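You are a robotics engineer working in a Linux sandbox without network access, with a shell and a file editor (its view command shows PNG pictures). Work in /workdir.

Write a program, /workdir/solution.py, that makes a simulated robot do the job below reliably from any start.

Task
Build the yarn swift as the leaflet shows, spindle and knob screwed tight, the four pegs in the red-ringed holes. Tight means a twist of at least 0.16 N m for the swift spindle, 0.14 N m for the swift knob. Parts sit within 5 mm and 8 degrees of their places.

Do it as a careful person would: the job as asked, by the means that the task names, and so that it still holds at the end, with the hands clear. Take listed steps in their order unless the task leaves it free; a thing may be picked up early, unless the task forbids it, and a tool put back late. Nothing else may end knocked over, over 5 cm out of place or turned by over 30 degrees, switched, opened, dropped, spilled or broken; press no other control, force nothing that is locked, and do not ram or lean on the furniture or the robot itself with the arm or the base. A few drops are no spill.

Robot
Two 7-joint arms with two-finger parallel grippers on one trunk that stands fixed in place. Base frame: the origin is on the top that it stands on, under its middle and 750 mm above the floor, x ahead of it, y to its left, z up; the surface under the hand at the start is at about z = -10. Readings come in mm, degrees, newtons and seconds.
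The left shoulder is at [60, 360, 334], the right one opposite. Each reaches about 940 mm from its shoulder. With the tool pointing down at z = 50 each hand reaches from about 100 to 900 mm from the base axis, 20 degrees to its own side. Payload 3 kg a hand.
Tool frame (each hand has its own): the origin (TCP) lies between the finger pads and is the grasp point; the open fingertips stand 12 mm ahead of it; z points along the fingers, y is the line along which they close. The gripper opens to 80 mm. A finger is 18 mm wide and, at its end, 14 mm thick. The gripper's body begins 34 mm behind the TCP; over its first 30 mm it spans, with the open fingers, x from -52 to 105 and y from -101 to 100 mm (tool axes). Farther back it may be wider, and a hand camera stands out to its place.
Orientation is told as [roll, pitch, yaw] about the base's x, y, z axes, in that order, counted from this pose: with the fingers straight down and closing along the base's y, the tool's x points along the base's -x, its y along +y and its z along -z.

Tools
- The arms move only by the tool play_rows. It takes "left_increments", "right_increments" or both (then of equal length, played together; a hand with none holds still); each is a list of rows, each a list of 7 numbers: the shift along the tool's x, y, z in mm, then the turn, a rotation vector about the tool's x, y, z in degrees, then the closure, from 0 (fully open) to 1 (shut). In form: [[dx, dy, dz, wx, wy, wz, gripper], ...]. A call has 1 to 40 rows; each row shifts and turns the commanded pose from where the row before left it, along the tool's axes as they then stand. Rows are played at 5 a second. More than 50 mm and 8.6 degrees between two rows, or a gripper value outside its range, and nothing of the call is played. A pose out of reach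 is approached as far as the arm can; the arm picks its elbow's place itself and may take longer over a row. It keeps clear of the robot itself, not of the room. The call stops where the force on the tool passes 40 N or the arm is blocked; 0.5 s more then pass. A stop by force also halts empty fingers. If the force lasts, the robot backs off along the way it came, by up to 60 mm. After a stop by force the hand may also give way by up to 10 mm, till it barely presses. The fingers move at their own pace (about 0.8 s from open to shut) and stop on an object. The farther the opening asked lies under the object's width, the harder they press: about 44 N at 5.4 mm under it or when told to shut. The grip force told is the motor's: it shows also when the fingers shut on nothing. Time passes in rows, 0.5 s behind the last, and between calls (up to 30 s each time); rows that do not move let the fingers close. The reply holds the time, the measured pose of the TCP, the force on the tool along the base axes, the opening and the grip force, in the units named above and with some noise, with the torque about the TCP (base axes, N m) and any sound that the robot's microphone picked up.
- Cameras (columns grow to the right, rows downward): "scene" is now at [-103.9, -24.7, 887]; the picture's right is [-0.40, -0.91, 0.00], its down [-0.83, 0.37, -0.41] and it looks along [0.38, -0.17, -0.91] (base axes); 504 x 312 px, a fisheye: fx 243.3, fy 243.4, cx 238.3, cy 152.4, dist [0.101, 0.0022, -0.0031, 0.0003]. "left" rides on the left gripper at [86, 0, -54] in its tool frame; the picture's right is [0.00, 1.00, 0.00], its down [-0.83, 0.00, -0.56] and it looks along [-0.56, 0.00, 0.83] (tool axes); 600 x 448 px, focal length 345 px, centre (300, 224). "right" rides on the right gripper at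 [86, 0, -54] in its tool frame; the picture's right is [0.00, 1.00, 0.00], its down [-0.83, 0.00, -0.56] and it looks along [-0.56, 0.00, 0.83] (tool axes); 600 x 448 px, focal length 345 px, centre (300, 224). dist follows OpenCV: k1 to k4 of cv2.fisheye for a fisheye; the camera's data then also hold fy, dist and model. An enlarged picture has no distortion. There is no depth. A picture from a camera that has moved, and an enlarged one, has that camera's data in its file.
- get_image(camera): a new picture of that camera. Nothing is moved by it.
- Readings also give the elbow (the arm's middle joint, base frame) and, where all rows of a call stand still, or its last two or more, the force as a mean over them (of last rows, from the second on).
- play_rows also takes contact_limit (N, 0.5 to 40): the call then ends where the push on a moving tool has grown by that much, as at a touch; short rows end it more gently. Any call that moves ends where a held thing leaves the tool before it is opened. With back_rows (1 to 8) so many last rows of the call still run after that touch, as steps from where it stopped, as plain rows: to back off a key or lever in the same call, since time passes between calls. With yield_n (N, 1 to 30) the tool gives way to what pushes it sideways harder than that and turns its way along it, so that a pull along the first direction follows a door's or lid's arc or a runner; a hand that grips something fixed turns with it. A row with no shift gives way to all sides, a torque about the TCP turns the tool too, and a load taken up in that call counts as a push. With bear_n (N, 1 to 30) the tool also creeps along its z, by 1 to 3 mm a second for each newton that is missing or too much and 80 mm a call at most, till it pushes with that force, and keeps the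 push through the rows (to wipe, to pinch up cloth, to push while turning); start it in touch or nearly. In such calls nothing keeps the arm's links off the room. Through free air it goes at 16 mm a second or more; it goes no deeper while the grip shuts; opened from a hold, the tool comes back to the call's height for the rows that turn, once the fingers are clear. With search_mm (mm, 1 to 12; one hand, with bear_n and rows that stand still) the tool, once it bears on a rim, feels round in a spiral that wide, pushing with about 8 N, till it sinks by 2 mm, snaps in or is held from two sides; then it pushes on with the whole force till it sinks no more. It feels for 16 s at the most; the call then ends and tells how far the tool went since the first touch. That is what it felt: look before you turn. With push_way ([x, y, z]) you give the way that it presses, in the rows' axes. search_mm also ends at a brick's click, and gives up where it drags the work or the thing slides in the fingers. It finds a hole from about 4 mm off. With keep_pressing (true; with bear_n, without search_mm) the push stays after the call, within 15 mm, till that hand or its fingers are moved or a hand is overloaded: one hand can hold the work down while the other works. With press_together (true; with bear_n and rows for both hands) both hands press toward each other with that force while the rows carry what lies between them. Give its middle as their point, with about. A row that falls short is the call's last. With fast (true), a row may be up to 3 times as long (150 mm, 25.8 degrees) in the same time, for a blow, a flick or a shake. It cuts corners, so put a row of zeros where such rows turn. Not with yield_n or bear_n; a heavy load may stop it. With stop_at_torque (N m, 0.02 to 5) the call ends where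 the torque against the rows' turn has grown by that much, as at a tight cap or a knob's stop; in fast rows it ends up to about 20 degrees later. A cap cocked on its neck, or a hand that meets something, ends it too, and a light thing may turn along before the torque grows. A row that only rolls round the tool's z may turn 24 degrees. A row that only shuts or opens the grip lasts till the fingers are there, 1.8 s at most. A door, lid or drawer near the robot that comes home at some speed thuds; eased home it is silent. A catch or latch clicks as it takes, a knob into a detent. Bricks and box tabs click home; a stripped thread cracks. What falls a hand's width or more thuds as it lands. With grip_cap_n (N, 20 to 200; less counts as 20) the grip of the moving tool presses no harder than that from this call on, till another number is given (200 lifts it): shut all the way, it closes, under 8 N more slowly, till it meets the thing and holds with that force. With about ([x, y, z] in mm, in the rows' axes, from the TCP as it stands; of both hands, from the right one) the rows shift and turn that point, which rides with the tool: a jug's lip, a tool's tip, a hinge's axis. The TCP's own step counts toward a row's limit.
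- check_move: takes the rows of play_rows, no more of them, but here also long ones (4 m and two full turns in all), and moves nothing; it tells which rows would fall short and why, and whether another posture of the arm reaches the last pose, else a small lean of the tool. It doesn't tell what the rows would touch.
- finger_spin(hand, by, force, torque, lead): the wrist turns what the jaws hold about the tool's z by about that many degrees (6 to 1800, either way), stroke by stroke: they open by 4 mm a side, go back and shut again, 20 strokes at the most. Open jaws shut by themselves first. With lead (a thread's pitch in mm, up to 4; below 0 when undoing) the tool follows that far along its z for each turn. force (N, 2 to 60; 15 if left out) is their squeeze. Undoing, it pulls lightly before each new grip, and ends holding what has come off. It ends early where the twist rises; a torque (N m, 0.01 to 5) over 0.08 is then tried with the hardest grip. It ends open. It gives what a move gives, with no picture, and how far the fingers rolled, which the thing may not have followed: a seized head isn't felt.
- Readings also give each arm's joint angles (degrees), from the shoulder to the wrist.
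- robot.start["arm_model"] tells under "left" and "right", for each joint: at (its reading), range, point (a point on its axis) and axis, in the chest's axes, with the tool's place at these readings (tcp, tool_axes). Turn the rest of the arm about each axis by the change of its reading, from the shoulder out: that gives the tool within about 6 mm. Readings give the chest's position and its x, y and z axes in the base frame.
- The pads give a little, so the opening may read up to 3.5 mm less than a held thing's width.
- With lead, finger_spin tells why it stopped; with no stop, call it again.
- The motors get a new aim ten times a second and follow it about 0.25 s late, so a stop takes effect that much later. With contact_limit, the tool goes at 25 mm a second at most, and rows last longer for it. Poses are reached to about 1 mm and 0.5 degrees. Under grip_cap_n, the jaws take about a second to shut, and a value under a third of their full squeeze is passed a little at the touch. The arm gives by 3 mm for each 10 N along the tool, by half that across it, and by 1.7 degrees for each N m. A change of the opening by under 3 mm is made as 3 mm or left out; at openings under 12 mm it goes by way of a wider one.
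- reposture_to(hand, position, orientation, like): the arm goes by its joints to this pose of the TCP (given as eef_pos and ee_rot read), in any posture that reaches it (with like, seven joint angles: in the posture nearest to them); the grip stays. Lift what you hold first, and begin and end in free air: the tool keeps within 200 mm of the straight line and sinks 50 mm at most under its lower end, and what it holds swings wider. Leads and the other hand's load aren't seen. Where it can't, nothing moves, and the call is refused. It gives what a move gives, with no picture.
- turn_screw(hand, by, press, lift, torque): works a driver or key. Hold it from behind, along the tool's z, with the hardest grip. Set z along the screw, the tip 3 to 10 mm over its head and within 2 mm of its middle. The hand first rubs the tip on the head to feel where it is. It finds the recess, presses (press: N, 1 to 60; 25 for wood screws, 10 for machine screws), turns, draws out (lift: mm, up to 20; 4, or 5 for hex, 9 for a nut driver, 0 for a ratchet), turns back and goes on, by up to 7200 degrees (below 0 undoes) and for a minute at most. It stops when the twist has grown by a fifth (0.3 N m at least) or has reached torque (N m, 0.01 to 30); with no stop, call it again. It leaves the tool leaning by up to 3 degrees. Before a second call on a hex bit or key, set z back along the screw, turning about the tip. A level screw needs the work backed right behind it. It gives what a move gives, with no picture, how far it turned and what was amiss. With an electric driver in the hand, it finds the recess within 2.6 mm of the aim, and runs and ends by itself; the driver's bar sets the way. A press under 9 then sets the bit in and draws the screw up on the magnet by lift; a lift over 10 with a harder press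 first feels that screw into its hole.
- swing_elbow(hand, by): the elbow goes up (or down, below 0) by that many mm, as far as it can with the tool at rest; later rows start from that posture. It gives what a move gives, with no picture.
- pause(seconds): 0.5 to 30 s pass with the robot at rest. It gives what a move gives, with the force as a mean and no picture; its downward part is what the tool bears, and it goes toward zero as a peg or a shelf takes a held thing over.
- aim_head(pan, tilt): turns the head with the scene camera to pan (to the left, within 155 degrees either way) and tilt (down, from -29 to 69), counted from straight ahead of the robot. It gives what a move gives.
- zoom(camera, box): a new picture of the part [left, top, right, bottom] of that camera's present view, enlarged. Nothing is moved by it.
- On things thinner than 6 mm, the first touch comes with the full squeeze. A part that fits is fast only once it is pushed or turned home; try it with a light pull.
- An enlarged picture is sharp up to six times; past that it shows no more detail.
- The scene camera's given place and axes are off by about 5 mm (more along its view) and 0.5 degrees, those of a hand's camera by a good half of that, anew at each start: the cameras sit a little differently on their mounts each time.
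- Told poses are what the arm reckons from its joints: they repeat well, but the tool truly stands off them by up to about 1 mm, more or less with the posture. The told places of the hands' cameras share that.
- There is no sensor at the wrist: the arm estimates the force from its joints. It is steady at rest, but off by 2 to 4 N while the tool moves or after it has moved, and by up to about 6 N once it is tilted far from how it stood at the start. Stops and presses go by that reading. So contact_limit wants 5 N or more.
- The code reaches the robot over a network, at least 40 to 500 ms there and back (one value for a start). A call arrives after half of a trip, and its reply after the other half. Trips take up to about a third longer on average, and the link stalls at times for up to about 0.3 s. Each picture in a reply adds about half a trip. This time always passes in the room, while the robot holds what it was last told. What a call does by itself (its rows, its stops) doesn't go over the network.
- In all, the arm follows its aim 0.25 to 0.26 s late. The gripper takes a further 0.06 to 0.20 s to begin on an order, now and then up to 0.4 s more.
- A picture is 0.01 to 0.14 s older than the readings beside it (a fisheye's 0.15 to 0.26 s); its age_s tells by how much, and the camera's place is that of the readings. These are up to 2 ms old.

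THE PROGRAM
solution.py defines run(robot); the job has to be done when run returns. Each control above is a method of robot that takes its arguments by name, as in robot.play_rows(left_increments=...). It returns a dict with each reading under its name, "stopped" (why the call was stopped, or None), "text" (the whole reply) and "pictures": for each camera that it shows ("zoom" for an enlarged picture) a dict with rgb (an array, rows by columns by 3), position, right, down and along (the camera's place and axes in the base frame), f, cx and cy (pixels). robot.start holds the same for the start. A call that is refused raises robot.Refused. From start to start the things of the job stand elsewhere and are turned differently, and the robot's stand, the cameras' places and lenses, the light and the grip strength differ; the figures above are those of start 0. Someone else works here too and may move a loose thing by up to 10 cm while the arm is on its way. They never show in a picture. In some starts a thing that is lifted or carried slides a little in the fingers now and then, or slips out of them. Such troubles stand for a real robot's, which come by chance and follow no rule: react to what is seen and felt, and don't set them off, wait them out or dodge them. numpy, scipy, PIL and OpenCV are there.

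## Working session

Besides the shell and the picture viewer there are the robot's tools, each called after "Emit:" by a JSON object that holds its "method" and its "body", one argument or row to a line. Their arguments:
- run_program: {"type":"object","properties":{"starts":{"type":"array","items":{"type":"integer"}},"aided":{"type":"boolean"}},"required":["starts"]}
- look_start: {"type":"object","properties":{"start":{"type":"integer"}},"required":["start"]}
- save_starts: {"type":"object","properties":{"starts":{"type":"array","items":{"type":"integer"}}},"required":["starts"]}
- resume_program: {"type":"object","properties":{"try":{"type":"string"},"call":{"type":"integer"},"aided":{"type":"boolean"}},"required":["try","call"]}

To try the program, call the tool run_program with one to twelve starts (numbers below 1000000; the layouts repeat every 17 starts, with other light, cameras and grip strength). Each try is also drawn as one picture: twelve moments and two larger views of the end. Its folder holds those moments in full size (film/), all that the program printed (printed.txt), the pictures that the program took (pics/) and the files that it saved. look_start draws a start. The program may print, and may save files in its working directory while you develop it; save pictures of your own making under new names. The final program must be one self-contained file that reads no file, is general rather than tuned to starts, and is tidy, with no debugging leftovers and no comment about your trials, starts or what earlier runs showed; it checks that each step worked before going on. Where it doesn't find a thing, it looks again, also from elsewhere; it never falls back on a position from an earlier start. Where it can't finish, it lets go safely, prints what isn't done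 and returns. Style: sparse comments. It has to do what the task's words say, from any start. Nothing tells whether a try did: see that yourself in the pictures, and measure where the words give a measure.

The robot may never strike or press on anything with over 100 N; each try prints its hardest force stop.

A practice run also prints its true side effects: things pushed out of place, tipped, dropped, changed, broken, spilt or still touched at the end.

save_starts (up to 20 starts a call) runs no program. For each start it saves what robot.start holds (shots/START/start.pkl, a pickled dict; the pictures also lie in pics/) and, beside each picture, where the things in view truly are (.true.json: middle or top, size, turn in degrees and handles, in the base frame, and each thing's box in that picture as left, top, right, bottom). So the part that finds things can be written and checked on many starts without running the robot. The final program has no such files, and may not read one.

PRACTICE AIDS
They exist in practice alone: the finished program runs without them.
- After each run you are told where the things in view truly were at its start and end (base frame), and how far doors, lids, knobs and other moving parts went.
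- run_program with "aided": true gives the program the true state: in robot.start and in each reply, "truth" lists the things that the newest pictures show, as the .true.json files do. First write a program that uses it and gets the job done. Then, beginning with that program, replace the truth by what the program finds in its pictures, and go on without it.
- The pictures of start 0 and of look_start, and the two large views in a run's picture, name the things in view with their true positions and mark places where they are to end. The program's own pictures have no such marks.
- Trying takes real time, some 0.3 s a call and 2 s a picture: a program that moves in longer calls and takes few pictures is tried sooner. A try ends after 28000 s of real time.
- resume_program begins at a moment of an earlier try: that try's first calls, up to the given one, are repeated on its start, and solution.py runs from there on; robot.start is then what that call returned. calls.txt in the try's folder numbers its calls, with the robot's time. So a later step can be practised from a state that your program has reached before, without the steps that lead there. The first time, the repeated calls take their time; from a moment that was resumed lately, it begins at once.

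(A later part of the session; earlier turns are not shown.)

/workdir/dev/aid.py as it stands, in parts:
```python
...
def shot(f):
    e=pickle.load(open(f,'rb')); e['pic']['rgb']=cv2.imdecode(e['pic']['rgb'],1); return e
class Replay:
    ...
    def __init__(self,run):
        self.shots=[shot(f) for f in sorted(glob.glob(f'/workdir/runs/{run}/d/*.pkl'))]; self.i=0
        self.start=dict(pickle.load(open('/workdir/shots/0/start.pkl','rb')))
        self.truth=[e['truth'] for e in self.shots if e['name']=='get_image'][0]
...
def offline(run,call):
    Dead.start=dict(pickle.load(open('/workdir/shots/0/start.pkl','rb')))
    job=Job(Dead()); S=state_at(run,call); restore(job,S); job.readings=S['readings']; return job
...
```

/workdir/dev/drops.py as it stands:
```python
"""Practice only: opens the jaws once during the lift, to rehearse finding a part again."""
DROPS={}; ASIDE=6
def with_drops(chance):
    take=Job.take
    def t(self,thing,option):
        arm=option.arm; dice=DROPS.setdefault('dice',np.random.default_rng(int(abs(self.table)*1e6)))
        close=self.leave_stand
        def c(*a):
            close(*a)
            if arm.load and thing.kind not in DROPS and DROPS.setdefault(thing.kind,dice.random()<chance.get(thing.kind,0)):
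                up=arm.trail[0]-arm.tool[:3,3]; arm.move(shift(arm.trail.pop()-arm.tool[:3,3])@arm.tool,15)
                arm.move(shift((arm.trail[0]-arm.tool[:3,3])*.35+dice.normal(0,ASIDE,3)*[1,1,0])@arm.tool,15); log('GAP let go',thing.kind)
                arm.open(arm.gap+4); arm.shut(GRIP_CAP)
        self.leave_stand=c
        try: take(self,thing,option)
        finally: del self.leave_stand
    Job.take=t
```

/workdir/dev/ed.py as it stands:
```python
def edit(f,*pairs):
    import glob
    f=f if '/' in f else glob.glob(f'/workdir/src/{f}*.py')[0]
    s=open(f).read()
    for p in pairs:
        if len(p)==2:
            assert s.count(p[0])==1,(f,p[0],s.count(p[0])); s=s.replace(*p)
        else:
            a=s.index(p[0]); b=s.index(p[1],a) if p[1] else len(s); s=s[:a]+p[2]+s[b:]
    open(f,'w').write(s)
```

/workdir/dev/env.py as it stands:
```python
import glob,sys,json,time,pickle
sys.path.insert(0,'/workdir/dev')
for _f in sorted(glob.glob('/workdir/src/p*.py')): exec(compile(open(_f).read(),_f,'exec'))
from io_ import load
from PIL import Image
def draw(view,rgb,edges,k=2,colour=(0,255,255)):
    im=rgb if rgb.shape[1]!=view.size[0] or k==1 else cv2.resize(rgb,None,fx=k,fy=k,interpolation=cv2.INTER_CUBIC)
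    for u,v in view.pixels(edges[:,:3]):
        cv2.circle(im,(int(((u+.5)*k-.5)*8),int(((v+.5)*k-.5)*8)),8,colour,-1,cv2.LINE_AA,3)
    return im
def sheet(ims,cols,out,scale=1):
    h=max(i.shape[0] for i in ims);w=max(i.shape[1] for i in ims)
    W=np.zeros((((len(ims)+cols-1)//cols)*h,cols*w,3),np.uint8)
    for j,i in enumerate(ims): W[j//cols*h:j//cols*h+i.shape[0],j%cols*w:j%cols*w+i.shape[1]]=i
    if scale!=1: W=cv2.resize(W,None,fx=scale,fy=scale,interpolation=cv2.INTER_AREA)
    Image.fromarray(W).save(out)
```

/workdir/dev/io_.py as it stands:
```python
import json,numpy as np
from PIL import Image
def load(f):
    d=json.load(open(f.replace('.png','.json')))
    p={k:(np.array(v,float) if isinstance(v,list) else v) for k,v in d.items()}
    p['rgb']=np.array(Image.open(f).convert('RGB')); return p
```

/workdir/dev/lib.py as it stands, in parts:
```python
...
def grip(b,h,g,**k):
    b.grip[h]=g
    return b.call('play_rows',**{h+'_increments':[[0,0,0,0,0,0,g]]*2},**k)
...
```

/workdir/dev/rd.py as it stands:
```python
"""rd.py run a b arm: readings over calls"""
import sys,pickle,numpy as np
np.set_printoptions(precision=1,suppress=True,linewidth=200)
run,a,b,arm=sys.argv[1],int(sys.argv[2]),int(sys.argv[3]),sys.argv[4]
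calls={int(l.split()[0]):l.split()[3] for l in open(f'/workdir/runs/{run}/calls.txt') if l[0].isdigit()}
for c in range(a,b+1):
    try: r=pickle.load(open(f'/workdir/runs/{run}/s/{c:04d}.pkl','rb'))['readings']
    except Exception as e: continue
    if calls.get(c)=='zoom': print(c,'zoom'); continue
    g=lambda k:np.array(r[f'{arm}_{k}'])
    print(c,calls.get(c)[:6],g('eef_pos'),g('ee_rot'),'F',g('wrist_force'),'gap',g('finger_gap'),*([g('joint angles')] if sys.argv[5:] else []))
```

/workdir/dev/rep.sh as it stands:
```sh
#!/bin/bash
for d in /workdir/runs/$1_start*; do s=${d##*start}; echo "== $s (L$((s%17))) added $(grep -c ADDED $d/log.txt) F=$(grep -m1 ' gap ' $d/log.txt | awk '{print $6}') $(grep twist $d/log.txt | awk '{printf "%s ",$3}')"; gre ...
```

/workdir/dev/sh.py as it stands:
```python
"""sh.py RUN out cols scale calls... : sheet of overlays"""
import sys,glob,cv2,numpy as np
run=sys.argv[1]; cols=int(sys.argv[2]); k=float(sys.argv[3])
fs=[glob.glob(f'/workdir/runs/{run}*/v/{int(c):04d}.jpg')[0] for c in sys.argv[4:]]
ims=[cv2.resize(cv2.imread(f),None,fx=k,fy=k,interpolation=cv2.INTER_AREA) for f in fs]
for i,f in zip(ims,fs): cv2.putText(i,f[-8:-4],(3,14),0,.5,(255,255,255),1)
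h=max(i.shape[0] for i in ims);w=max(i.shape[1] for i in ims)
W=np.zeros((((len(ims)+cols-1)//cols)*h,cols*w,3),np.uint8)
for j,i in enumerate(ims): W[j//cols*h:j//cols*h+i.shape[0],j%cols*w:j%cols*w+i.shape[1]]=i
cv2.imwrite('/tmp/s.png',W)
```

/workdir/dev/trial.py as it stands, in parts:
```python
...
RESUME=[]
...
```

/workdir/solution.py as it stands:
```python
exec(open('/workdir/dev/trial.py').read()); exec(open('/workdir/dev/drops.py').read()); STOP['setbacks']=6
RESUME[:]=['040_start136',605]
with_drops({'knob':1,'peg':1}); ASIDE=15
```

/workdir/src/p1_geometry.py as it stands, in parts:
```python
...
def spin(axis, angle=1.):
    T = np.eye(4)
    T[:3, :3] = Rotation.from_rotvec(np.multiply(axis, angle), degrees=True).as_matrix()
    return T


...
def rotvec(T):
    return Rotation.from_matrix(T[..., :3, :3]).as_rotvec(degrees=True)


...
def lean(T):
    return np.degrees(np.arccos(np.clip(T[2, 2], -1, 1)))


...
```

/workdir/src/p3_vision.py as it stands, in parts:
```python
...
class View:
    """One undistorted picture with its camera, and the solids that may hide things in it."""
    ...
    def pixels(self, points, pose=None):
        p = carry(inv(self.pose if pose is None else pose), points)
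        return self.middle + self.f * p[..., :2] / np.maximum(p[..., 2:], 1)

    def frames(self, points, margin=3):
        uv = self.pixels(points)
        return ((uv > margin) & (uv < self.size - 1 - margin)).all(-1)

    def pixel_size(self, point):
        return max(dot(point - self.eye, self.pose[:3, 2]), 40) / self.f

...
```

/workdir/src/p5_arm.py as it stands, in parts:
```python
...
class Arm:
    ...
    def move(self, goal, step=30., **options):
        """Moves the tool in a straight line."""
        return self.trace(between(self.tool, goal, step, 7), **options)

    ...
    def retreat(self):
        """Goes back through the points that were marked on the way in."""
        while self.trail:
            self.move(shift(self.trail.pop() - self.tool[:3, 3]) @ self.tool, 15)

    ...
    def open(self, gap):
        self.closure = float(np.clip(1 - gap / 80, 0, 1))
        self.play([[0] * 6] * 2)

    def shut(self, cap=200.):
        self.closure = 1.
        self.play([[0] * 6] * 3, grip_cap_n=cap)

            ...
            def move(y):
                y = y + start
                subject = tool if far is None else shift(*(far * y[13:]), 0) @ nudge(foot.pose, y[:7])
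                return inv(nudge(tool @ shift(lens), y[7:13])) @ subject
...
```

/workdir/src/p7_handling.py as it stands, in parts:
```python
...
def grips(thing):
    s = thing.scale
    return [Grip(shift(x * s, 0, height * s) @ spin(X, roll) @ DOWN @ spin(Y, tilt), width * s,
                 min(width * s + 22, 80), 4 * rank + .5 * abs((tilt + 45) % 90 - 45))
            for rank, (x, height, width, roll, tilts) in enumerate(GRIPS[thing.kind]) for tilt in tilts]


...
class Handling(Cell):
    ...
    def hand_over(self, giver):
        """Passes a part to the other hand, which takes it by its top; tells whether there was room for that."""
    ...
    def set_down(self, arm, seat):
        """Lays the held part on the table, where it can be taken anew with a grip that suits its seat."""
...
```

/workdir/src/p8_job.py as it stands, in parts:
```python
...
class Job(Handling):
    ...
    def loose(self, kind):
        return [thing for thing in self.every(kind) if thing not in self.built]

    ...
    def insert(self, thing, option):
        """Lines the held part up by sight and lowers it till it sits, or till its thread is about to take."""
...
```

```bash
cd /workdir; python dev/rd.py 041_start136 662 671 right; python dev/sh.py 041_start136 3 .7 646 648 681
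```

```text
662 play_r [602.3  53.6   5.5] [ -0.5  -0.1 -45.1] F [-1.  -1.3  1. ] gap 23.4
663 play_r [601.9  53.8   4.1] [ -0.5  -0.8 -45.1] F [-1.9 -1.5  0.4] gap 45.4
664 play_r [602.   53.4  39.6] [ -0.5  -0.8 -45.1] F [-1.2 -0.7 -1.7] gap 45.4
665 play_r [601.7  53.6  38.7] [ -0.5  -0.8 -45.1] F [-0.5 -0.9 -1.5] gap 0.0
666 play_r [624.6  75.6  47.6] [ -0.5  -0.8 -45.1] F [-1.8  0.4 -0.6] gap 0.0
667 play_r [624.1  76.4  28.1] [ -0.5  -0.8 -45.1] F [-2.2 -1.2  0.3] gap 0.0
668 play_r [620.2  72.1  27.8] [ -0.5  -0.8 -45.1] F [-2.8  0.7 -0.2] gap 0.0
669 play_r [594.1  46.1  34.2] [ -0.5  -0.8 -45.1] F [1.2 0.3 0.4] gap 0.0
670 play_r [602.2  54.   45.7] [ -0.5  -0.8 -45.1] F [-1.5  0.5 -1. ] gap 0.0
671 play_r [602.3  53.9 177. ] [ -0.5  -0.8 -45.1] F [ 0.   0.7 -1. ] gap 0.0
```

View /tmp/s.png

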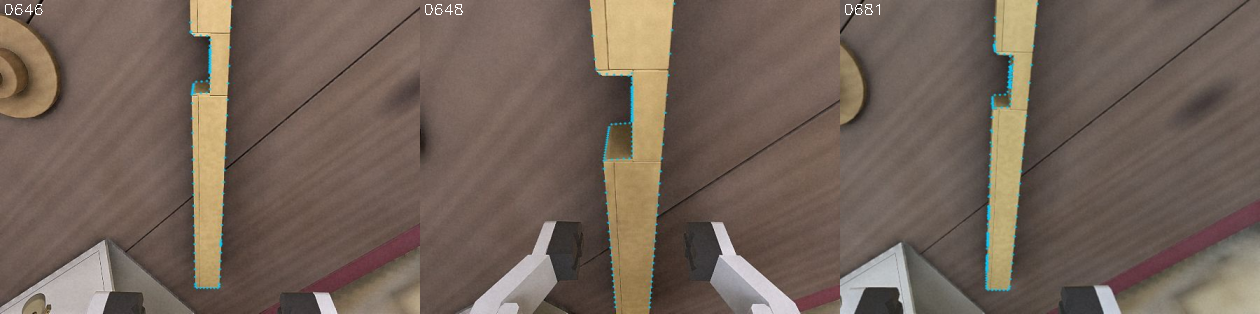

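```bash
cd /workdir; python - <<'E'
import sys; sys.path.insert(0,'dev')
from ed import edit
edit('p7',("(52 * self.scale - width - 6) * Z","(52 * self.scale - width - 7) * Z"),("- 14 * way + 12 * Z","- 9 * way + 10 * Z"),("(20 * Z - 6 * way, -6 * way, 0 * Z)","(20 * Z - 9 * way, -9 * way, 0 * Z)"))
E
sed -i "s/STOP\['setbacks'\]=6/STOP['setbacks']=0/" solution.py
```

```text
(no output)
```

Emit:
{"method": "resume_program", "body": {
  "try": "040_start136",
  "call": 605,
  "aided": true
}}

```text
start 136: the program ran to its end; ended at 1167 s after 33 calls; force stops 0; side effects: none; picture: runs/042_start136/film.png
truly, at the start (base frame, mm): limestone swift foot middle [281.0, -1.0, 27.0], turned 4.0 degrees; brass washer middle [466.0, -21.0, 18.0], turned -75.0 degrees; dark swift arm middle [333.0, 203.0, 2.0], turned 3.0 degrees; pale swift arm middle [382.0, 384.0, 2.0], turned 4.0 degrees; skein peg middle [278.0, -253.0, 57.0], turned -102.0 degrees; skein peg middle [267.0, -305.0, 57.0], turned -102.0 degrees; skein peg middle [255.0, -356.0, 57.0], turned -102.0 degrees; swift spindle middle [38.0, -211.0, 9.0], turned 63.0 degrees; swift knob middle [448.0, -295.0, 9.0], turned 8.0 degrees; peg block middle [261.0, -331.0, 1.0], turned -102.0 degrees; washer block middle [466.0, -21.0, 7.0], turned -75.0 degrees; leaflet middle [663.0, -336.0, 127.0], turned -100.0 degrees
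truly, at the end (base frame, mm): limestone swift foot middle [281.0, -1.0, 27.0], turned 4.0 degrees; brass washer middle [282.0, -1.0, 142.0], turned 45.0 degrees; dark swift arm middle [281.0, 0.0, 156.0], turned -135.0 degrees; pale swift arm middle [556.0, 76.0, 6.0], turned 132.0 degrees; skein peg middle [278.0, -253.0, 57.0], turned -102.0 degrees; skein peg middle [267.0, -305.0, 57.0], turned -102.0 degrees; skein peg middle [255.0, -356.0, 57.0], turned -102.0 degrees; skein peg middle [244.0, -408.0, 57.0], turned -102.0 degrees; swift spindle middle [281.0, -1.0, 116.0], turned 156.0 degrees; swift knob middle [448.0, -295.0, 9.0], turned 8.0 degrees; washer block middle [466.0, -21.0, 7.0], turned -75.0 degrees; leaflet middle [663.0, -336.0, 127.0], turned -100.0 degrees
```

```bash
cd /workdir; grep -v "watch" runs/042_start136/log.txt | cut -c1-130 | head -30; python dev/rd.py 042_start136 620 627 right
```

```text
 609   GAP right pale arm None 23.4 play_rows [337.8 343.8 175.8]
 613  inspect pale arm 0.59 [-0.7 -0.1 -1.1 -0.1 -0.8  0.2]
 613 hand_over right
 613 set_down right
 618  short 0.8
 627 take pale arm left cost 3 tilt 0 [  0.   0. 170.] [ 31.  21.   0. 114.  -0.  45. -13.]
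 637  track l pale arm True 0.59>0.85 [555.9  76.9   6.2] [6.7 7.9 4.8]
 637 SETBACK the pale arm has moved
620 play_r [602.   55.7  39.2] [  0.4   0.7 -44.8] F [-0.8 -0.4 -0.6] gap 45.4
621 play_r [602.   55.8  39.1] [  0.4   0.7 -44.8] F [-0.9 -0.3 -0.8] gap 0.0
622 play_r [623.7  75.3  45.8] [  0.4   0.7 -44.8] F [-1.4 -1.5 -0.4] gap 0.0
623 play_r [623.2  76.3  25.5] [  0.4   0.7 -44.8] F [-0.1 -0.9  0.7] gap 0.0
624 play_r [616.7  70.3  25.8] [  0.4   0.7 -44.8] F [-0.2  1.  -0.1] gap 0.0
625 play_r [591.8  45.6  34.2] [  0.4   0.7 -44.8] F [-0.2 -0.8  4. ] gap 0.0
626 play_r [601.9  53.9  42.5] [  0.3   0.7 -44.8] F [-1.  -1.3 -0.8] gap 0.0
627 play_r [602.4  54.1 175.2] [  0.4   0.7 -44.8] F [-1.3 -0.4 -0.2] gap 0.0
```

```bash
cd /workdir; python - <<'E'
import sys; sys.path.insert(0,'dev')
from ed import edit
edit('p7',("        if thing.is_bar and lean(thing.pose) > 45:\n",None,"        arm.retreat()\n"),
("GRIPS['dark arm'] =","# How far over","""GRIPS['dark arm'] = GRIPS['pale arm'] = [(36, 15, 30, 0, (0,)), (46, 15, 30, 0, (0, 15, -15, 30)), (-60, 11, 22, 90, (0, -15)),
                                         (-60, 11, 22, -90, (0, -15)), (46, 7, 30, 180, (0, 15)), (-60, 15, 30, 0, (0,))]
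"""),
("giver.load, giver.other, grips(giver.load)[0]","giver.load, giver.other, grips(giver.load)[-1 if giver.load.is_bar else 0]"))
edit('p8',("""            if not passed:
                self.set_down(arm, seat)""","""            if not passed or thing.is_bar:
                self.set_down(arm.other if passed else arm, seat)"""))
E
cat > /tmp/t.py <<'E'
exec(open('/workdir/dev/env.py').read()); exec(open('/workdir/dev/aid.py').read())
np.set_printoptions(precision=0,suppress=True,linewidth=200)
j=offline('040_start136',583); t=j.loose('pale arm')[0]
class Done(Exception): pass
def visit(s,q): print('visit',q,end=' ')
def travel(s,q): print('travel',q); raise Done
Arm.visit=visit; Arm.travel=travel; Arm.open=lambda *a:0
for t.scale in (.93,1.06):
  for a in j.arms:
    for g in grips(t)[5:-1]:
        a.load,a.grip,a.hold=t,g,inv(g.pose); print(t.scale,a.name,rotvec(DOWN@g.pose),end=' ')
        try: print(j.hand_over(a))
        except Done: pass
    a.load=None
E
time python /tmp/t.py
```

```text
0.93 left [-90.   0.   0.] visit [  48.  -35.   -1.  150.   49.   39. -165.] travel [ 58. -63.  -4. 160.  28.  48.  42.]
0.93 left [-89. -12.  12.] visit [  48.  -35.   -1.  150.   49.   39. -165.] travel [ 52. -67.  -2. 164.  33.  51.  21.]
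0.93 left [90.  0.  0.] visit [ 48. -35.  -1. 150.  49.  39.  15.] travel [  36.  -26.   -7.  133.   44.   57. -171.]
0.93 left [ 89. -12. -12.] visit [ 48. -35.  -1. 150.  49.  39.  15.] travel [  28.  -27.   -3.  137.   47.   58. -161.]
0.93 left [-180.   -0.   -0.] visit [ 16. -25.  -1. 152.  95.  75.  53.] travel [ 41. -26. -14. 144. 105.  65.  55.]
0.93 left [-178.    0.  -23.] visit [ 16. -25.  -1. 152.  95.  75. -37.] travel [ 38. -21. -15. 154.  95.  84. -46.]
0.93 right [-90.   0.   0.] visit [ 48. -35.  -1. 150.  49.  39.  15.] travel [  36.  -26.   -7.  133.   44.   57. -171.]
0.93 right [-89. -12.  12.] visit [ 48. -35.  -1. 150.  49.  39.  15.] travel [  28.  -27.   -3.  137.   47.   58. -161.]
0.93 right [90.  0.  0.] visit [  48.  -35.   -1.  150.   49.   39. -165.] travel [ 58. -63.  -4. 160.  28.  48.  42.]
0.93 right [ 89. -12. -12.] visit [  48.  -35.   -1.  150.   49.   39. -165.] travel [ 52. -67.  -2. 164.  33.  51.  21.]
0.93 right [-180.   -0.   -0.] visit [ 29. -11.   9. 138. 112.  58.  49.] travel [  8. -32. -11. 150.  89.  91.  61.]
0.93 right [-178.    0.  -23.] visit [ 27. -14.   4. 154. 112.  68. -53.] travel [ 23. -17. -15. 165.  84.  94. -59.]
1.06 left [-90.   0.   0.] visit [  48.  -35.   -1.  150.   49.   39. -165.] travel [ 60. -66.  -3. 162.  26.  47.  46.]
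1.06 left [-89. -12.  12.] visit [  24.  -29.    1.  143.   52.   55. -181.] travel [ 54. -42.  -3. 151.  40.  40.  11.]
1.06 left [90.  0.  0.] visit [ 48. -35.  -1. 150.  49.  39.  15.] travel [  29.  -23.   -3.  131.   47.   59. -174.]
1.06 left [ 89. -12. -12.] visit [ 48. -35.  -1. 150.  49.  39.  15.] travel [  23.  -25.    0.  135.   49.   60. -164.]
1.06 left [-180.   -0.   -0.] visit [ 16. -25.  -1. 152.  95.  75.  53.] travel [ 40. -27. -12. 143. 104.  65.  57.]
1.06 left [-178.    0.  -23.] visit [ 16. -25.  -1. 152.  95.  75. -37.] travel [ 36. -24. -14. 156.  96.  83. -46.]
1.06 right [-90.   0.   0.] visit [ 48. -35.  -1. 150.  49.  39.  15.] travel [  29.  -23.   -3.  131.   47.   59. -174.]
1.06 right [-89. -12.  12.] visit [ 48. -35.  -1. 150.  49.  39.  15.] travel [  23.  -25.    0.  135.   49.   60. -164.]
1.06 right [90.  0.  0.] visit [  48.  -35.   -1.  150.   49.   39. -165.] travel [ 60. -66.  -3. 162.  26.  47.  46.]
1.06 right [ 89. -12. -12.] visit [  46.  -12.   -0.  130.   52.   39. -169.] travel [ 28. -62.  -7. 159.  37.  67.  -2.]
1.06 right [-180.   -0.   -0.] visit [ 29. -11.   9. 138. 112.  58.  49.] travel [  6. -32. -10. 149.  89.  91.  63.]
1.06 right [-178.    0.  -23.] visit [ 29. -11.   9. 138. 112.  58. -41.] travel [ 22. -31. -31. 160.  69.  98. -42.]
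real	0m2.766s
user	0m2.761s
sys	0m0.178s
```

```bash
cd /workdir; python - <<'E'
import sys; sys.path.insert(0,'dev')
from ed import edit
edit('p8',("""            if not passed or thing.is_bar:
                self.set_down(arm.other if passed else arm, seat)""","""            if not passed:
                self.set_down(arm, seat)"""))
edit('p7',("""        if thing.kind in SCREWED:
            axial""","""        if thing.is_bar and grip.pose[0, 3] < 0:  # its middle hole is out of the camera's sight
            return Option()
        if thing.kind in SCREWED:
            axial"""))
E
cat > solution.py <<'E'
exec(open('/workdir/dev/trial.py').read()); exec(open('/workdir/dev/drops.py').read()); STOP['setbacks']=5
RESUME[:]=['040_start136',583]
with_drops({'knob':1,'peg':1}); ASIDE=15
E
```

```text
(no output)
```

Emit:
{"method": "resume_program", "body": {
  "try": "040_start136",
  "call": 583,
  "aided": true
}}

```text
start 136: the program ran to its end; ended at 1684 s after 395 calls; force stops 0; side effects: none; picture: runs/043_start136/film.png
truly, at the start (base frame, mm): limestone swift foot middle [281.0, -1.0, 27.0], turned 4.0 degrees; brass washer middle [466.0, -21.0, 18.0], turned -75.0 degrees; dark swift arm middle [333.0, 203.0, 2.0], turned 3.0 degrees; pale swift arm middle [382.0, 384.0, 2.0], turned 4.0 degrees; skein peg middle [278.0, -253.0, 57.0], turned -102.0 degrees; skein peg middle [267.0, -305.0, 57.0], turned -102.0 degrees; skein peg middle [255.0, -356.0, 57.0], turned -102.0 degrees; swift spindle middle [38.0, -211.0, 9.0], turned 63.0 degrees; swift knob middle [448.0, -295.0, 9.0], turned 8.0 degrees; peg block middle [261.0, -331.0, 1.0], turned -102.0 degrees; washer block middle [466.0, -21.0, 7.0], turned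 -75.0 degrees; leaflet middle [663.0, -336.0, 127.0], turned -100.0 degrees
truly, at the end (base frame, mm): limestone swift foot middle [281.0, -1.0, 27.0], turned 4.0 degrees; dark swift arm middle [281.0, 0.0, 156.0], turned -134.0 degrees; pale swift arm middle [281.0, 0.0, 156.0], turned -44.0 degrees; skein peg middle [385.0, 106.0, 212.0], turned -30.0 degrees; skein peg middle [175.0, 103.0, 212.0], turned -26.0 degrees; skein peg middle [177.0, -106.0, 212.0], turned -119.0 degrees; skein peg middle [386.0, -103.0, 212.0], turned -179.0 degrees; swift spindle middle [281.0, -1.0, 116.0], turned 156.0 degrees; swift knob middle [281.0, -1.0, 189.0], turned -9.0 degrees
The swift is built.
```

```bash
cd /workdir; grep -v "watch\|stopped" runs/043_start136/log.txt | cut -c1-120 | head -80
```

```text
 588 take pale arm left cost 133 tilt 0 [  0.   0. 170.] [   2.  -11.   -1.  158.   -0.   33. -172.]
 592  track l pale arm True 0.83>0.83 [385.5 348.3   6.2] [ 0.3 -0.1  0.1]
 594  track l pale arm True 0.83>0.77 [385.  348.2   6.2] [-0.5 -0.2 -0. ]
 601  gap 23.4 of 23.3 36.0 [0.  0.3 0. ]
 604  inspect pale arm 0.73 [-0.  -0.1 -0.5 -0.1 -0.1 -0.2]
 604 hand_over left
 612  inspect2 pale arm 0.87 [ 1.  -0.2  0.5  0.1 -0.1  0.4]
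 616  inspect2 pale arm 0.85 [ 0.2  0.1  0.1  0.1  0.  -0. ]
 620  gap 32.0 of 31.8 35.7 [-0.1 -0.5 -0.7]
 626  inspect pale arm 0.82 [-0.6  0.1  0.5 -0.1  0.4  0.2]
 626 set_down right
 631  short -0.2
 634 take pale arm left cost 3 tilt 0 [  0.   0. 170.] [ 31.  22.  -0. 114.   0.  45. -15.]
 642  track l pale arm True 0.82>0.87 [559.5  80.2   2. ] [-0.5  0.2  0.1]
 644  track l pale arm True 0.87>0.86 [559.5  79.9   2.1] [ 0.  -0.2  0. ]
 651  gap 31.7 of 31.8 35.9 [-1.7  1.1 -1.2]
 654  inspect pale arm 0.83 [-0.1  0.  -0.9  0.  -0.2 -0.1]
 654 insert pale arm left cost 2 [  0.   0. 100.] [  65.  -18.    4.  150.    2.   48. -157.]
 657  inspect pale arm 0.70 [-0.4 -0.2 -0.4 -0.  -0.  -0. ]
 660  inspect pale arm 0.73 [-0.1  0.2  0.3  0.  -0.   0. ]
 665  short 0.1
 667  measure pale arm 0.77 0.1 true ('-0.0', 0)
 667 ADDED pale arm t=1204
 669 take knob right cost 4 tilt 0 [  0.   0. 170.] [ 10. -12.  -1. 157.  -0.  35.  70.]
 678  track r knob True 0.70>0.70 [ 447.9 -294.1    9.4] [0.1 0.7 0.2]
 680  track r knob True 0.70>0.63 [ 447.8 -294.3    9.1] [-0.2 -0.2 -0.3]
 687  gap 32.4 of 33.9 34.6 [-0.6 -0.4 -1.4]
 689 GAP let go knob
 691   GAP right knob 36.4 0.0 play_rows [ 467.2 -298.7   95. ]
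 692 SETBACK the knob slipped out
 700  track r knob True 0.67>0.73 [ 468.2 -298.5    9.3] [-0.5  0.1 -0. ]
 700 take knob right cost 4 tilt 0 [  0.   0. 170.] [  8.  -9.   1. 153.   0.  36.  38.]
 704  track r knob True 0.73>0.69 [ 467.8 -299.2    9.6] [-0.4 -0.7  0.3]
 706  track r knob True 0.69>0.64 [ 467.6 -299.4    9.3] [-0.2 -0.1 -0.2]
 713  gap 32.4 of 33.9 35.1 [-1.   0.2 -1.5]
 716  inspect knob 0.75 [-0.3  0.2  0.3 -0.2 -0.  -0. ]
 716 insert knob right cost 4 [  0.   0. 100.] [ 58. -19.   0. 145.  -0.  54. -77.]
 720  inspect knob 0.82 [-0.1 -0.4 -0.3  0.3  0.2  0. ]
 723  inspect knob 0.78 [-0.1  0.2 -0.  -0.1 -0.2 -0. ]
 730  short 2.1
 735  measure knob 0.74 6.2 true ('6.0', 0)
 744  measure knob 0.76 5.0 true ('5.0', 0)
 753  measure knob 0.80 4.1 true ('4.0', 0)
 762  measure knob 0.76 3.0 true ('3.0', 0)
 771  measure knob 0.77 2.2 true ('2.0', 0)
 780  measure knob 0.79 1.0 true ('1.0', 0)
 806  twist 0.02 3
 809  measure knob 0.80 -0.1 true ('0.0', 0)
 821  twist 0.30 1
 821 ADDED knob t=1440
 823 take peg left cost 3 tilt 0 [  0.   0. 170.] [ 70.  21.   1. 100.  -1.  59.  11.]
 831  track l peg in block True 0.67>0.73 [ 278.5 -252.3   65.7] [0.2 0.3 0. ]
 833  track l peg in block True 0.73>0.68 [ 278.1 -252.7   66.1] [-0.3 -0.4  0.4]
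 840  gap 13.7 of 13.8 37.2 [-2.2  1.1 -0.1]
 842 GAP let go peg
 848  inspect peg 0.83 [ 0.9 -0.  10.8  0.2 -0.2  0. ]
 848 insert peg left cost 1 [  0.   0. 100.] [ 38. -24.   0. 140.   0.  65.  53.]
 852  inspect peg 0.81 [-0.2  0.2 -0.3 -0.  -0.1  0. ]
 856  inspect peg 0.80 [-0.   0.  -0.4 -0.1  0.1 -0. ]
 861  short 1.3
 862   GAP left peg 18.0 13.7 play_rows [391.8 110.3 238.4]
 865  measure peg 0.81 1.6 true ('-0.0', 0)
 865 ADDED peg t=1506
 867 take peg left cost 19 tilt 0 [  0.   0. 170.] [ 73.  30.   0.  87.  -0.  63. -47.]
 872  track l peg in block True 0.68>0.64 [ 266.8 -303.8   65.8] [0.2 0.4 0.1]
 874  track l peg in block True 0.64>0.60 [ 266.7 -304.1   65.7] [-0.1 -0.3 -0.1]
 881  gap 13.7 of 13.8 37.4 [-3.1  1.8  0.7]
 884  inspect peg 0.77 [ 0.6 -0.1 -1.4  0.3 -0.4  0. ]
 884 insert peg left cost 16 [  0.   0. 100.] [ 53. -52.  12. 160.   9.  73.  13.]
 888  inspect peg 0.74 [-0.4  0.3  0.  -0.3  0.2  0. ]
 891  inspect peg 0.80 [-0.  -0.2  0.4 -0.   0.4 -0. ]
 896  short 2.0
 900  measure peg 0.83 0.7 true ('0.2', 1)
 900 ADDED peg t=1564
 902 take peg left cost 9 tilt 0 [  0.   0. 170.] [ 75.  40.   0.  70.  -0.  70. -75.]
 908  track l peg in block True 0.62>0.66 [ 255.4 -355.9   65.8] [0.  0.5 0.1]
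 910  track l peg in block True 0.66>0.61 [ 255.5 -355.9   66.1] [ 0.1 -0.   0.3]
 917  gap 13.7 of 13.8 37.3 [-1.4  3.2 -0.4]
 920  inspect peg 0.74 [-0.4 -0.1 -1.5  0.1  0.4 -0. ]
 920 insert peg left cost 2 [  0.   0. 100.] [ 76. -12.  -0. 130.   0.  62. -89.]
```

```bash
cd /workdir; python - <<'E'
s=open('dev/drops.py').read()
s=s.replace("arm.open(arm.gap+4); arm.shut(GRIP_CAP)","T=arm.tool\n                if thing.kind=='knob': arm.move(T@spin(Y,40))\n                arm.open(arm.gap+12); arm.shut(GRIP_CAP); arm.move(T)")
open('dev/drops.py','w').write(s)
E
cat > solution.py <<'E'
exec(open('/workdir/dev/trial.py').read()); exec(open('/workdir/dev/drops.py').read()); STOP['setbacks']=8
with_drops({'spindle':0,'washer':.5,'dark arm':.2,'pale arm':0,'knob':.6,'peg':1}); ASIDE=10
E
```

```text
(no output)
```

Emit:
{"method": "run_program", "body": {
  "starts": [163,164,166,167,169,155],
  "aided": true
}}

```text
start 163: the program ran to its end; ended at 1364 s after 761 calls; force stops 0; side effects: none; picture: runs/044_start163/film.png
truly, at the start (base frame, mm): limestone swift foot middle [225.0, 212.0, 27.0], turned -93.0 degrees; brass washer middle [485.0, -2.0, 18.0], turned -95.0 degrees; dark swift arm middle [416.0, 453.0, 3.0], turned -8.0 degrees; pale swift arm middle [446.0, 313.0, 3.0], turned -6.0 degrees; skein peg middle [169.0, -24.0, 55.0], turned -95.0 degrees; skein peg middle [165.0, -74.0, 55.0], turned -95.0 degrees; skein peg middle [161.0, -125.0, 55.0], turned -95.0 degrees; skein peg middle [156.0, -175.0, 55.0], turned -95.0 degrees; swift spindle middle [441.0, 158.0, 10.0], turned 68.0 degrees; swift knob middle [337.0, -8.0, 10.0], turned -145.0 degrees; washer block middle [485.0, -2.0, 8.0], turned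 -95.0 degrees; leaflet middle [635.0, -274.0, 116.0], turned -108.0 degrees; peg block middle [163.0, -99.0, 2.0], turned -95.0 degrees
truly, at the end (base frame, mm): limestone swift foot middle [225.0, 212.0, 27.0], turned -93.0 degrees; dark swift arm middle [225.0, 212.0, 150.0], turned -99.0 degrees; pale swift arm middle [225.0, 212.0, 150.0], turned 171.0 degrees; skein peg middle [228.0, -46.0, 13.0], turned -108.0 degrees; skein peg middle [246.0, 350.0, 204.0], turned -131.0 degrees; skein peg middle [85.0, 235.0, 203.0], turned -164.0 degrees; skein peg middle [204.0, 73.0, 203.0], turned 169.0 degrees; swift spindle middle [225.0, 212.0, 112.0], turned -28.0 degrees; swift knob middle [225.0, 212.0, 181.0], turned 60.0 degrees; peg block middle [163.0, -99.0, 2.0], turned -95.0 degrees; washer block middle [484.0, -3.0, 8.0], turned -95.0 degrees; leaflet middle [635.0, -274.0, 116.0], turned -108.0 degrees

start 164: the program ran to its end; ended at 1139 s after 769 calls; force stops 0; side effects: none; picture: runs/044_start164/film.png
truly, at the start (base frame, mm): limestone swift foot middle [168.0, 168.0, 33.0], turned 80.0 degrees; brass washer middle [340.0, 24.0, 24.0], turned -97.0 degrees; dark swift arm middle [334.0, 345.0, 9.0], turned 0.0 degrees; pale swift arm middle [320.0, 481.0, 9.0], turned 177.0 degrees; skein peg middle [203.0, 0.0, 61.0], turned -84.0 degrees; skein peg middle [208.0, -50.0, 61.0], turned -84.0 degrees; skein peg middle [213.0, -101.0, 61.0], turned -84.0 degrees; skein peg middle [218.0, -151.0, 61.0], turned -84.0 degrees; swift spindle middle [428.0, 103.0, 16.0], turned -100.0 degrees; swift knob middle [108.0, -147.0, 16.0], turned -132.0 degrees; leaflet middle [655.0, -86.0, 141.0], turned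 -91.0 degrees; washer block middle [340.0, 24.0, 14.0], turned -97.0 degrees
truly, at the end (base frame, mm): limestone swift foot middle [167.0, 168.0, 33.0], turned 80.0 degrees; brass washer middle [347.0, 77.0, 4.0], turned 83.0 degrees; dark swift arm middle [334.0, 345.0, 9.0], turned 0.0 degrees; pale swift arm middle [320.0, 481.0, 9.0], turned 177.0 degrees; skein peg middle [203.0, 0.0, 61.0], turned -84.0 degrees; skein peg middle [208.0, -50.0, 61.0], turned -84.0 degrees; skein peg middle [213.0, -101.0, 61.0], turned -84.0 degrees; skein peg middle [218.0, -151.0, 61.0], turned -84.0 degrees; swift spindle middle [167.0, 168.0, 117.0], turned -123.0 degrees; swift knob middle [108.0, -147.0, 16.0], turned -132.0 degrees

start 166: the program ran to its end; ended at 957 s after 596 calls; force stops 0; side effects: none; picture: runs/044_start166/film.png
truly, at the start (base frame, mm): limestone swift foot middle [387.0, 166.0, 26.0], turned -174.0 degrees; brass washer middle [400.0, 4.0, 17.0], turned -129.0 degrees; dark swift arm middle [443.0, 288.0, 3.0], turned -3.0 degrees; pale swift arm middle [467.0, 454.0, 3.0], turned 24.0 degrees; skein peg middle [338.0, -193.0, 52.0], turned -111.0 degrees; skein peg middle [322.0, -237.0, 52.0], turned -111.0 degrees; skein peg middle [305.0, -280.0, 52.0], turned -111.0 degrees; skein peg middle [289.0, -324.0, 52.0], turned -111.0 degrees; swift spindle middle [239.0, 91.0, 10.0], turned -132.0 degrees; swift knob middle [291.0, -112.0, 10.0], turned -115.0 degrees; leaflet middle [571.0, -220.0, 136.0], turned -90.0 degrees; washer block middle [400.0, 4.0, 8.0], turned -129.0 degrees; peg block middle [314.0, -259.0, 3.0], turned -111.0 degrees
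truly, at the end (base frame, mm): limestone swift foot middle [386.0, 166.0, 26.0], turned -174.0 degrees; brass washer middle [387.0, 166.0, 127.0], turned -106.0 degrees; dark swift arm middle [387.0, 166.0, 139.0], turned -30.0 degrees; pale swift arm middle [387.0, 166.0, 139.0], turned 60.0 degrees; skein peg middle [344.0, -213.0, 67.0], turned -111.0 degrees; skein peg middle [322.0, -237.0, 52.0], turned -111.0 degrees; skein peg middle [305.0, -280.0, 52.0], turned -111.0 degrees; skein peg middle [289.0, -324.0, 52.0], turned -111.0 degrees; swift spindle middle [386.0, 166.0, 104.0], turned 173.0 degrees; swift knob middle [386.0, 166.0, 168.0], turned -15.0 degrees; peg block middle [314.0, -259.0, 3.0], turned -111.0 degrees; leaflet middle [571.0, -220.0, 136.0], turned -90.0 degrees; washer block middle [387.0, -7.0, 8.0], turned -130.0 degrees

start 167: the program ran to its end; ended at 1982 s after 1122 calls; force stops 0; side effects: none; picture: runs/044_start167/film.png
truly, at the start (base frame, mm): limestone swift foot middle [408.0, -63.0, 34.0], turned -21.0 degrees; brass washer middle [364.0, -263.0, 25.0], turned -89.0 degrees; dark swift arm middle [358.0, 92.0, 10.0], turned 4.0 degrees; pale swift arm middle [194.0, 163.0, 10.0], turned 179.0 degrees; skein peg middle [205.0, -288.0, 63.0], turned -68.0 degrees; skein peg middle [224.0, -336.0, 63.0], turned -68.0 degrees; swift spindle middle [470.0, -256.0, 17.0], turned -135.0 degrees; swift knob middle [122.0, -64.0, 17.0], turned -157.0 degrees; leaflet middle [668.0, -418.0, 141.0], turned -89.0 degrees; peg block middle [233.0, -359.0, 9.0], turned -68.0 degrees; washer block middle [364.0, -263.0, 15.0], turned -89.0 degrees
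truly, at the end (base frame, mm): limestone swift foot middle [408.0, -63.0, 34.0], turned -21.0 degrees; dark swift arm middle [409.0, -63.0, 158.0], turned 60.0 degrees; pale swift arm middle [409.0, -62.0, 158.0], turned 150.0 degrees; skein peg middle [184.0, -248.0, 21.0], turned 143.0 degrees; skein peg middle [288.0, 7.0, 212.0], turned 20.0 degrees; swift spindle middle [408.0, -63.0, 119.0], turned 169.0 degrees

start 169: the program ran to its end; ended at 1876 s after 988 calls; force stops 0; side effects: none; picture: runs/044_start169/film.png
truly, at the start (base frame, mm): limestone swift foot middle [351.0, 133.0, 32.0], turned 8.0 degrees; brass washer middle [272.0, -21.0, 24.0], turned -96.0 degrees; dark swift arm middle [367.0, 294.0, 9.0], turned -179.0 degrees; pale swift arm middle [455.0, 378.0, 9.0], turned -11.0 degrees; skein peg middle [264.0, -152.0, 60.0], turned -66.0 degrees; skein peg middle [284.0, -197.0, 60.0], turned -66.0 degrees; skein peg middle [304.0, -243.0, 60.0], turned -66.0 degrees; skein peg middle [324.0, -288.0, 60.0], turned -66.0 degrees; swift spindle middle [497.0, -72.0, 16.0], turned -52.0 degrees; swift knob middle [500.0, 80.0, 16.0], turned 65.0 degrees; leaflet middle [705.0, -119.0, 134.0], turned -102.0 degrees
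truly, at the end (base frame, mm): limestone swift foot middle [352.0, 133.0, 32.0], turned 8.0 degrees; dark swift arm middle [352.0, 132.0, 153.0], turned -75.0 degrees; pale swift arm middle [352.0, 133.0, 153.0], turned 15.0 degrees; skein peg middle [264.0, -152.0, 60.0], turned -66.0 degrees; skein peg middle [284.0, -197.0, 60.0], turned -66.0 degrees; skein peg middle [303.0, -242.0, 61.0], turned -65.0 degrees; skein peg middle [320.0, -269.0, 65.0], turned -54.0 degrees; swift spindle middle [352.0, 133.0, 115.0], turned 138.0 degrees; swift knob middle [352.0, 133.0, 184.0], turned 43.0 degrees; peg block middle [294.0, -220.0, 8.0], turned -66.0 degrees; washer block middle [272.0, -21.0, 14.0], turned -96.0 degrees

start 155: the program ran to its end; ended at 1234 s after 726 calls; force stops 0; side effects: none; picture: runs/044_start155/film.png
truly, at the start (base frame, mm): limestone swift foot middle [361.0, 22.0, 30.0], turned 120.0 degrees; brass washer middle [178.0, -97.0, 21.0], turned -131.0 degrees; dark swift arm middle [410.0, 174.0, 6.0], turned -40.0 degrees; pale swift arm middle [429.0, 383.0, 6.0], turned 169.0 degrees; skein peg middle [69.0, -130.0, 58.0], turned -136.0 degrees; skein peg middle [34.0, -165.0, 58.0], turned -136.0 degrees; skein peg middle [-2.0, -200.0, 58.0], turned -136.0 degrees; skein peg middle [-37.0, -234.0, 58.0], turned -136.0 degrees; swift spindle middle [165.0, 43.0, 13.0], turned -135.0 degrees; swift knob middle [129.0, -208.0, 13.0], turned -165.0 degrees; leaflet middle [289.0, -413.0, 136.0], turned -124.0 degrees
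truly, at the end (base frame, mm): limestone swift foot middle [361.0, 22.0, 30.0], turned 120.0 degrees; dark swift arm middle [361.0, 22.0, 150.0], turned -104.0 degrees; pale swift arm middle [361.0, 22.0, 150.0], turned 166.0 degrees; skein peg middle [395.0, 154.0, 203.0], turned -149.0 degrees; skein peg middle [101.0, -165.0, 16.0], turned -77.0 degrees; skein peg middle [228.0, 56.0, 203.0], turned 121.0 degrees; skein peg middle [327.0, -113.0, 203.0], turned 90.0 degrees; swift spindle middle [361.0, 22.0, 113.0], turned 34.0 degrees; swift knob middle [361.0, 22.0, 181.0], turned -88.0 degrees; washer block middle [177.0, -97.0, 11.0], turned -131.0 degrees; leaflet middle [289.0, -413.0, 136.0], turned -124.0 degrees
```

```bash
cd /workdir; dev/rep.sh 044 16
```

```text
== 155 (L2) added 8 F=42.2 0.38 0.21 
  95   refused reposture_to it found no way there; nothing moved
  96   refused reposture_to it found no way there; nothing moved
  97   refused reposture_to it found no way there; nothing moved
  97 SETBACK the left arm found no way
 120   refused reposture_to it found no way there; nothing moved
 121   refused reposture_to it found no way there; nothing moved
 122   refused reposture_to it found no way there; nothing moved
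 122 SETBACK the left arm found no way
 122   refused reposture_to it found no way there; nothing moved
 123   refused reposture_to it found no way there; nothing moved
 124   refused reposture_to it found no way there; nothing moved
 124 SETBACK the left arm found no way
 157 set_down right
 409 SETBACK the pale arm slipped out
 464 GAP let go knob
 469 SETBACK the knob slipped out
== 163 (L10) added 8 F=24.6 0.00 0.48 0.22 
 377 GAP let go knob
 382 SETBACK the knob slipped out
 415 SETBACK the swift is not where it was
 416 set_down right
 556 GAP let go peg
 560 SETBACK the peg slipped out
 683 SETBACK the peg has moved
 692 SETBACK the peg has moved
 705 SETBACK the peg is gone
 726 SETBACK the peg has moved
 739 SETBACK the peg is gone
 760 SETBACK the peg has moved
== 164 (L11) added 1 F=37.0 0.25 
 127 set_down left
 296 GAP let go washer
 300 SETBACK the washer slipped out
 361 SETBACK the washer was not found
 416 SETBACK the washer was not found
 477 SETBACK the washer was not found
 537 SETBACK the washer was not found
 597 SETBACK the washer was not found
 652 SETBACK the washer was not found
 707 SETBACK the washer was not found
 768 SETBACK the washer was not found
== 166 (L13) added 5 F=31.0 0.21 0.25 
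 269 GAP let go washer
 273 SETBACK the washer slipped out
 502 GAP let go peg
 506 SETBACK the peg slipped out
 523 SETBACK the peg is gone
 535 SETBACK the peg is gone
 547 SETBACK the peg is gone
 559 SETBACK the peg is gone
 571 SETBACK the peg is gone
 583 SETBACK the peg is gone
 595 SETBACK the peg is gone
== 167 (L14) added 8 F=40.7 0.28 0.35 
 467 GAP let go peg
 471 SETBACK the peg slipped out
 553   refused reposture_to it found no way there; nothing moved
 554   refused reposture_to it found no way there; nothing moved
 555   refused reposture_to it found no way there; nothing moved
 555 SETBACK the left arm found no way
 606   refused reposture_to it found no way there; nothing moved
 607   refused reposture_to it found no way there; nothing moved
 608   refused reposture_to it found no way there; nothing moved
 608 SETBACK the left arm found no way
 642 SETBACK the peg is gone
 769 SETBACK the peg was not found
 867 SETBACK the peg was not found
 956 SETBACK the peg was not found
1066 SETBACK the peg was not found
1115 SETBACK the peg is gone
== 169 (L16) added 5 F=22.4 0.25 0.24 
 473 GAP let go peg
 477 SETBACK the peg slipped out
 591 SETBACK the peg has moved
 691 SETBACK the peg is gone
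 788   refused reposture_to it found no way there; nothing moved
 789   refused reposture_to it found no way there; nothing moved
 790   refused reposture_to it found no way there; nothing moved
 790 SETBACK the left arm found no way
 790   refused reposture_to it found no way there; nothing moved
 791   refused reposture_to it found no way there; nothing moved
 792   refused reposture_to it found no way there; nothing moved
 792 SETBACK the left arm found no way
 794   refused reposture_to it found no way there; nothing moved
 795   refused reposture_to it found no way there; nothing moved
 796   refused reposture_to it found no way there; nothing moved
 796 SETBACK the left arm found no way
```

```bash
cd /workdir; for d in runs/0[234]*; do [ -f $d/log.txt ] && awk -v d=$d '/let go/{t=$1} /slipped out|slid in/{ if ($1-t>8) print d, $0}' $d/log.txt | head -3; done; echo; grep -h " inspect " runs/03[689]*/log.txt runs/04*/log.txt | tr -d '[]' | awk '{n=NF; if (($(n-5))^2+($(n-3))^2>9 || ($(n-1))^2>9) print}' | head -30
```

```text
runs/038_start127  337 SETBACK the pale arm slipped out
runs/038_start129  356 SETBACK the pale arm slipped out
runs/039_start132  330 SETBACK the dark arm slid in the fingers
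runs/039_start133  298 SETBACK the dark arm slid in the fingers
runs/039_start135  301 SETBACK the dark arm slid in the fingers
runs/044_start155  409 SETBACK the pale arm slipped out

 182  inspect spindle 0.62  0.3 -0.2  1.5 -0.  20.5 -0.1
 643  inspect peg 0.64 -2.2  0.3 -6.8  0.   4.6 -0. 
 296  inspect dark arm 0.60 -0.4  0.3  0.1 -0.   3.8 -0.2
 524  inspect peg 0.78  1.8 -0.3 -2.7  0.1 -0.5  0. 
 337  inspect dark arm 0.63  1.2 -0.2  6.6  0.2 26.4 -0.2
 565  inspect peg 0.81 -1.5 -0.1  4.4  0.   0.9 -0. 
 330  inspect dark arm 0.88 -14.9  -0.    1.7  -0.2  35.7   0. 
 298  inspect dark arm 0.88 16.3  0.  19.  -0.1 56.6  0. 
 301  inspect dark arm 0.90 12.2 -0.  18.2  0.2 51.9 -0.1
 316  inspect dark arm 0.65 -14.4  -0.   18.5  -0.4   0.3   0.4
 848  inspect peg 0.83  0.9 -0.  10.8  0.2 -0.2  0. 
```

```bash
cd /workdir; grep SETBACK runs/02[4-9]*/log.txt runs/03[0-7]*/log.txt | sed 's/runs.//; s/.log.txt//' | awk '{k=$1; for(i=4;i<=NF;i++) k=k" "$i; if(!(k in s)){s[k]=1; print}}' | grep -iv "way\|found\|reached\|room" | cut -c1-100; grep -B3 -A1 "pale arm slipped" runs/044_start155/log.txt runs/038_start127/log.txt runs/038_start129/log.txt -h | cut -c1-120; grep -H -B4 "0.65 \[-14.4" runs/0[34]*/log.txt | cut -c1-140
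```

```text
026_start115: 131 SETBACK the spindle has moved
027_start114: 498 SETBACK the spindle did not get tight
027_start114: 510 SETBACK the spindle is gone
027_start115: 146 SETBACK the spindle is not seen in the other hand
027_start115: 165 SETBACK the jaws missed the spindle
030_start114: 378 SETBACK the knob has moved
034_start119: 151 SETBACK the spindle is not seen in the other hand
034_start120: 294 SETBACK the spindle did not get tight
034_start120: 320 SETBACK the swift is not where it was
034_start123: 325 SETBACK the pale arm did not go in
034_start125: 303 SETBACK the spindle did not get tight
034_start125: 325 SETBACK the swift is not where it was
034_start126: 210 SETBACK the right hand did not get through
034_start126: 217 SETBACK the spindle is gone
036_start120: 600 SETBACK the swift is not where it was
036_start121: 173 SETBACK the right arm was stopped: stopped (right hand): the force on the tool pas
036_start121: 202 SETBACK the right arm was stopped: stopped (right hand): the arm was blocked (hand
036_start121: 305 SETBACK the right arm was stopped: stopped (right hand): the arm was blocked; the 
036_start122: 373 SETBACK the knob has moved
036_start125: 650 SETBACK the hole under the peg has no red ring
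036_start125: 711 SETBACK the peg did not go in
036_start126: 130 SETBACK the spindle is not seen in the hand
 407  gap 29.8 of 29.7 42.3 [ 0.3  0.7 -0.9]
 408   stopped play_rows row 3 (left): held thing left tool; 
 408   GAP left pale arm 29.8 0.0 play_rows [463.1 376.9  38.2]
 409 SETBACK the pale arm slipped out
 418  track l pale arm True 0.87>0.89 [428.8 384.5   6.2] [ 0.5  0.7 -0.1]
--
 335  gap 30.4 of 30.4 36.0 [-1.9  1.3  3.8]
 337   stopped play_rows row 5 (left): held thing left tool; 
 337   GAP left pale arm 30.4 0.0 play_rows [529.3 318.2 105.4]
 337 SETBACK the pale arm slipped out
 356  track l pale arm True 0.78>0.79 [494.2 314.2  10.6] [-3.   0.1 -0.1]
--
 354  gap 30.4 of 30.4 30.2 [-2.4 -0.5  0.7]
 356   stopped play_rows row 5 (right): held thing left tool;
 356   GAP right pale arm 30.4 0.0 play_rows [410.2 316.7  97.8]
 356 SETBACK the pale arm slipped out
 377  track l pale arm False 0.58>0.58 [797.  -87.4   6.8] [0. 0. 0.]
runs/039_start135/log.txt- 312  inspect dark arm 0.87 [ 0.1  0.   0.1 -0.2 -0.1  0.2]
runs/039_start135/log.txt- 312 hand_over right
runs/039_start135/log.txt- 312 set_down right
runs/039_start135/log.txt- 312 SETBACK no room to set the dark arm down
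runs/039_start135/log.txt: 316  inspect dark arm 0.65 [-14.4  -0.   18.5  -0.4   0.3   0.4]
```

```bash
cd /workdir; python - <<'E'
exec(open('/workdir/dev/env.py').read()); exec(open('/workdir/dev/aid.py').read())
ims=[]
for run,after,key in (('044_start163',560,'skein'),('044_start164',300,'brass'),('044_start166',506,'skein'),('044_start167',471,'skein'),('044_start169',477,'skein'),('044_start155',590,'skein')):
    T=None
    for f in sorted(glob.glob(f'/workdir/runs/{run}/d/*.pkl')):
        if int(f[-8:-4])<=after: continue
        e=shot(f); v=View(e['pic'])
        P={'044_start163':(228,-46,13),'044_start164':(347,77,4),'044_start166':(344,-213,67),'044_start167':(184,-248,21),'044_start169':(320,-269,65),'044_start155':(101,-165,16)}[run]
        if e['name']=='zoom' and v.frames(np.array([P]),30)[0]:
            u,w=v.pixels(np.array(P,float)).astype(int); r=int(110/v.pixel_size(np.array(P))); im=cv2.copyMakeBorder(e['pic']['rgb'],r,r,r,r,0)[w:w+2*r,u:u+2*r]
            ims.append(cv2.resize(im,(300,300),interpolation=cv2.INTER_CUBIC)); print(f,[(t['centre'],t['tilt']) for t in e['truth'] or [] if norm(np.subtract(t['centre'],P))<5]); break
sheet(ims,6,'/tmp/s.png')
E
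```

```text
/workdir/runs/044_start163/d/0565.pkl [([228.0, -46.0, 13.0], 104)]
/workdir/runs/044_start164/d/0305.pkl [([347.0, 77.0, 4.0], 171)]
/workdir/runs/044_start166/d/0511.pkl [([344.0, -213.0, 67.0], 0)]
/workdir/runs/044_start167/d/0476.pkl [([184.0, -248.0, 21.0], 106)]
/workdir/runs/044_start169/d/0482.pkl [([320.0, -269.0, 65.0], 23)]
/workdir/runs/044_start155/d/0596.pkl [([102.0, -165.0, 16.0], 104)]
```

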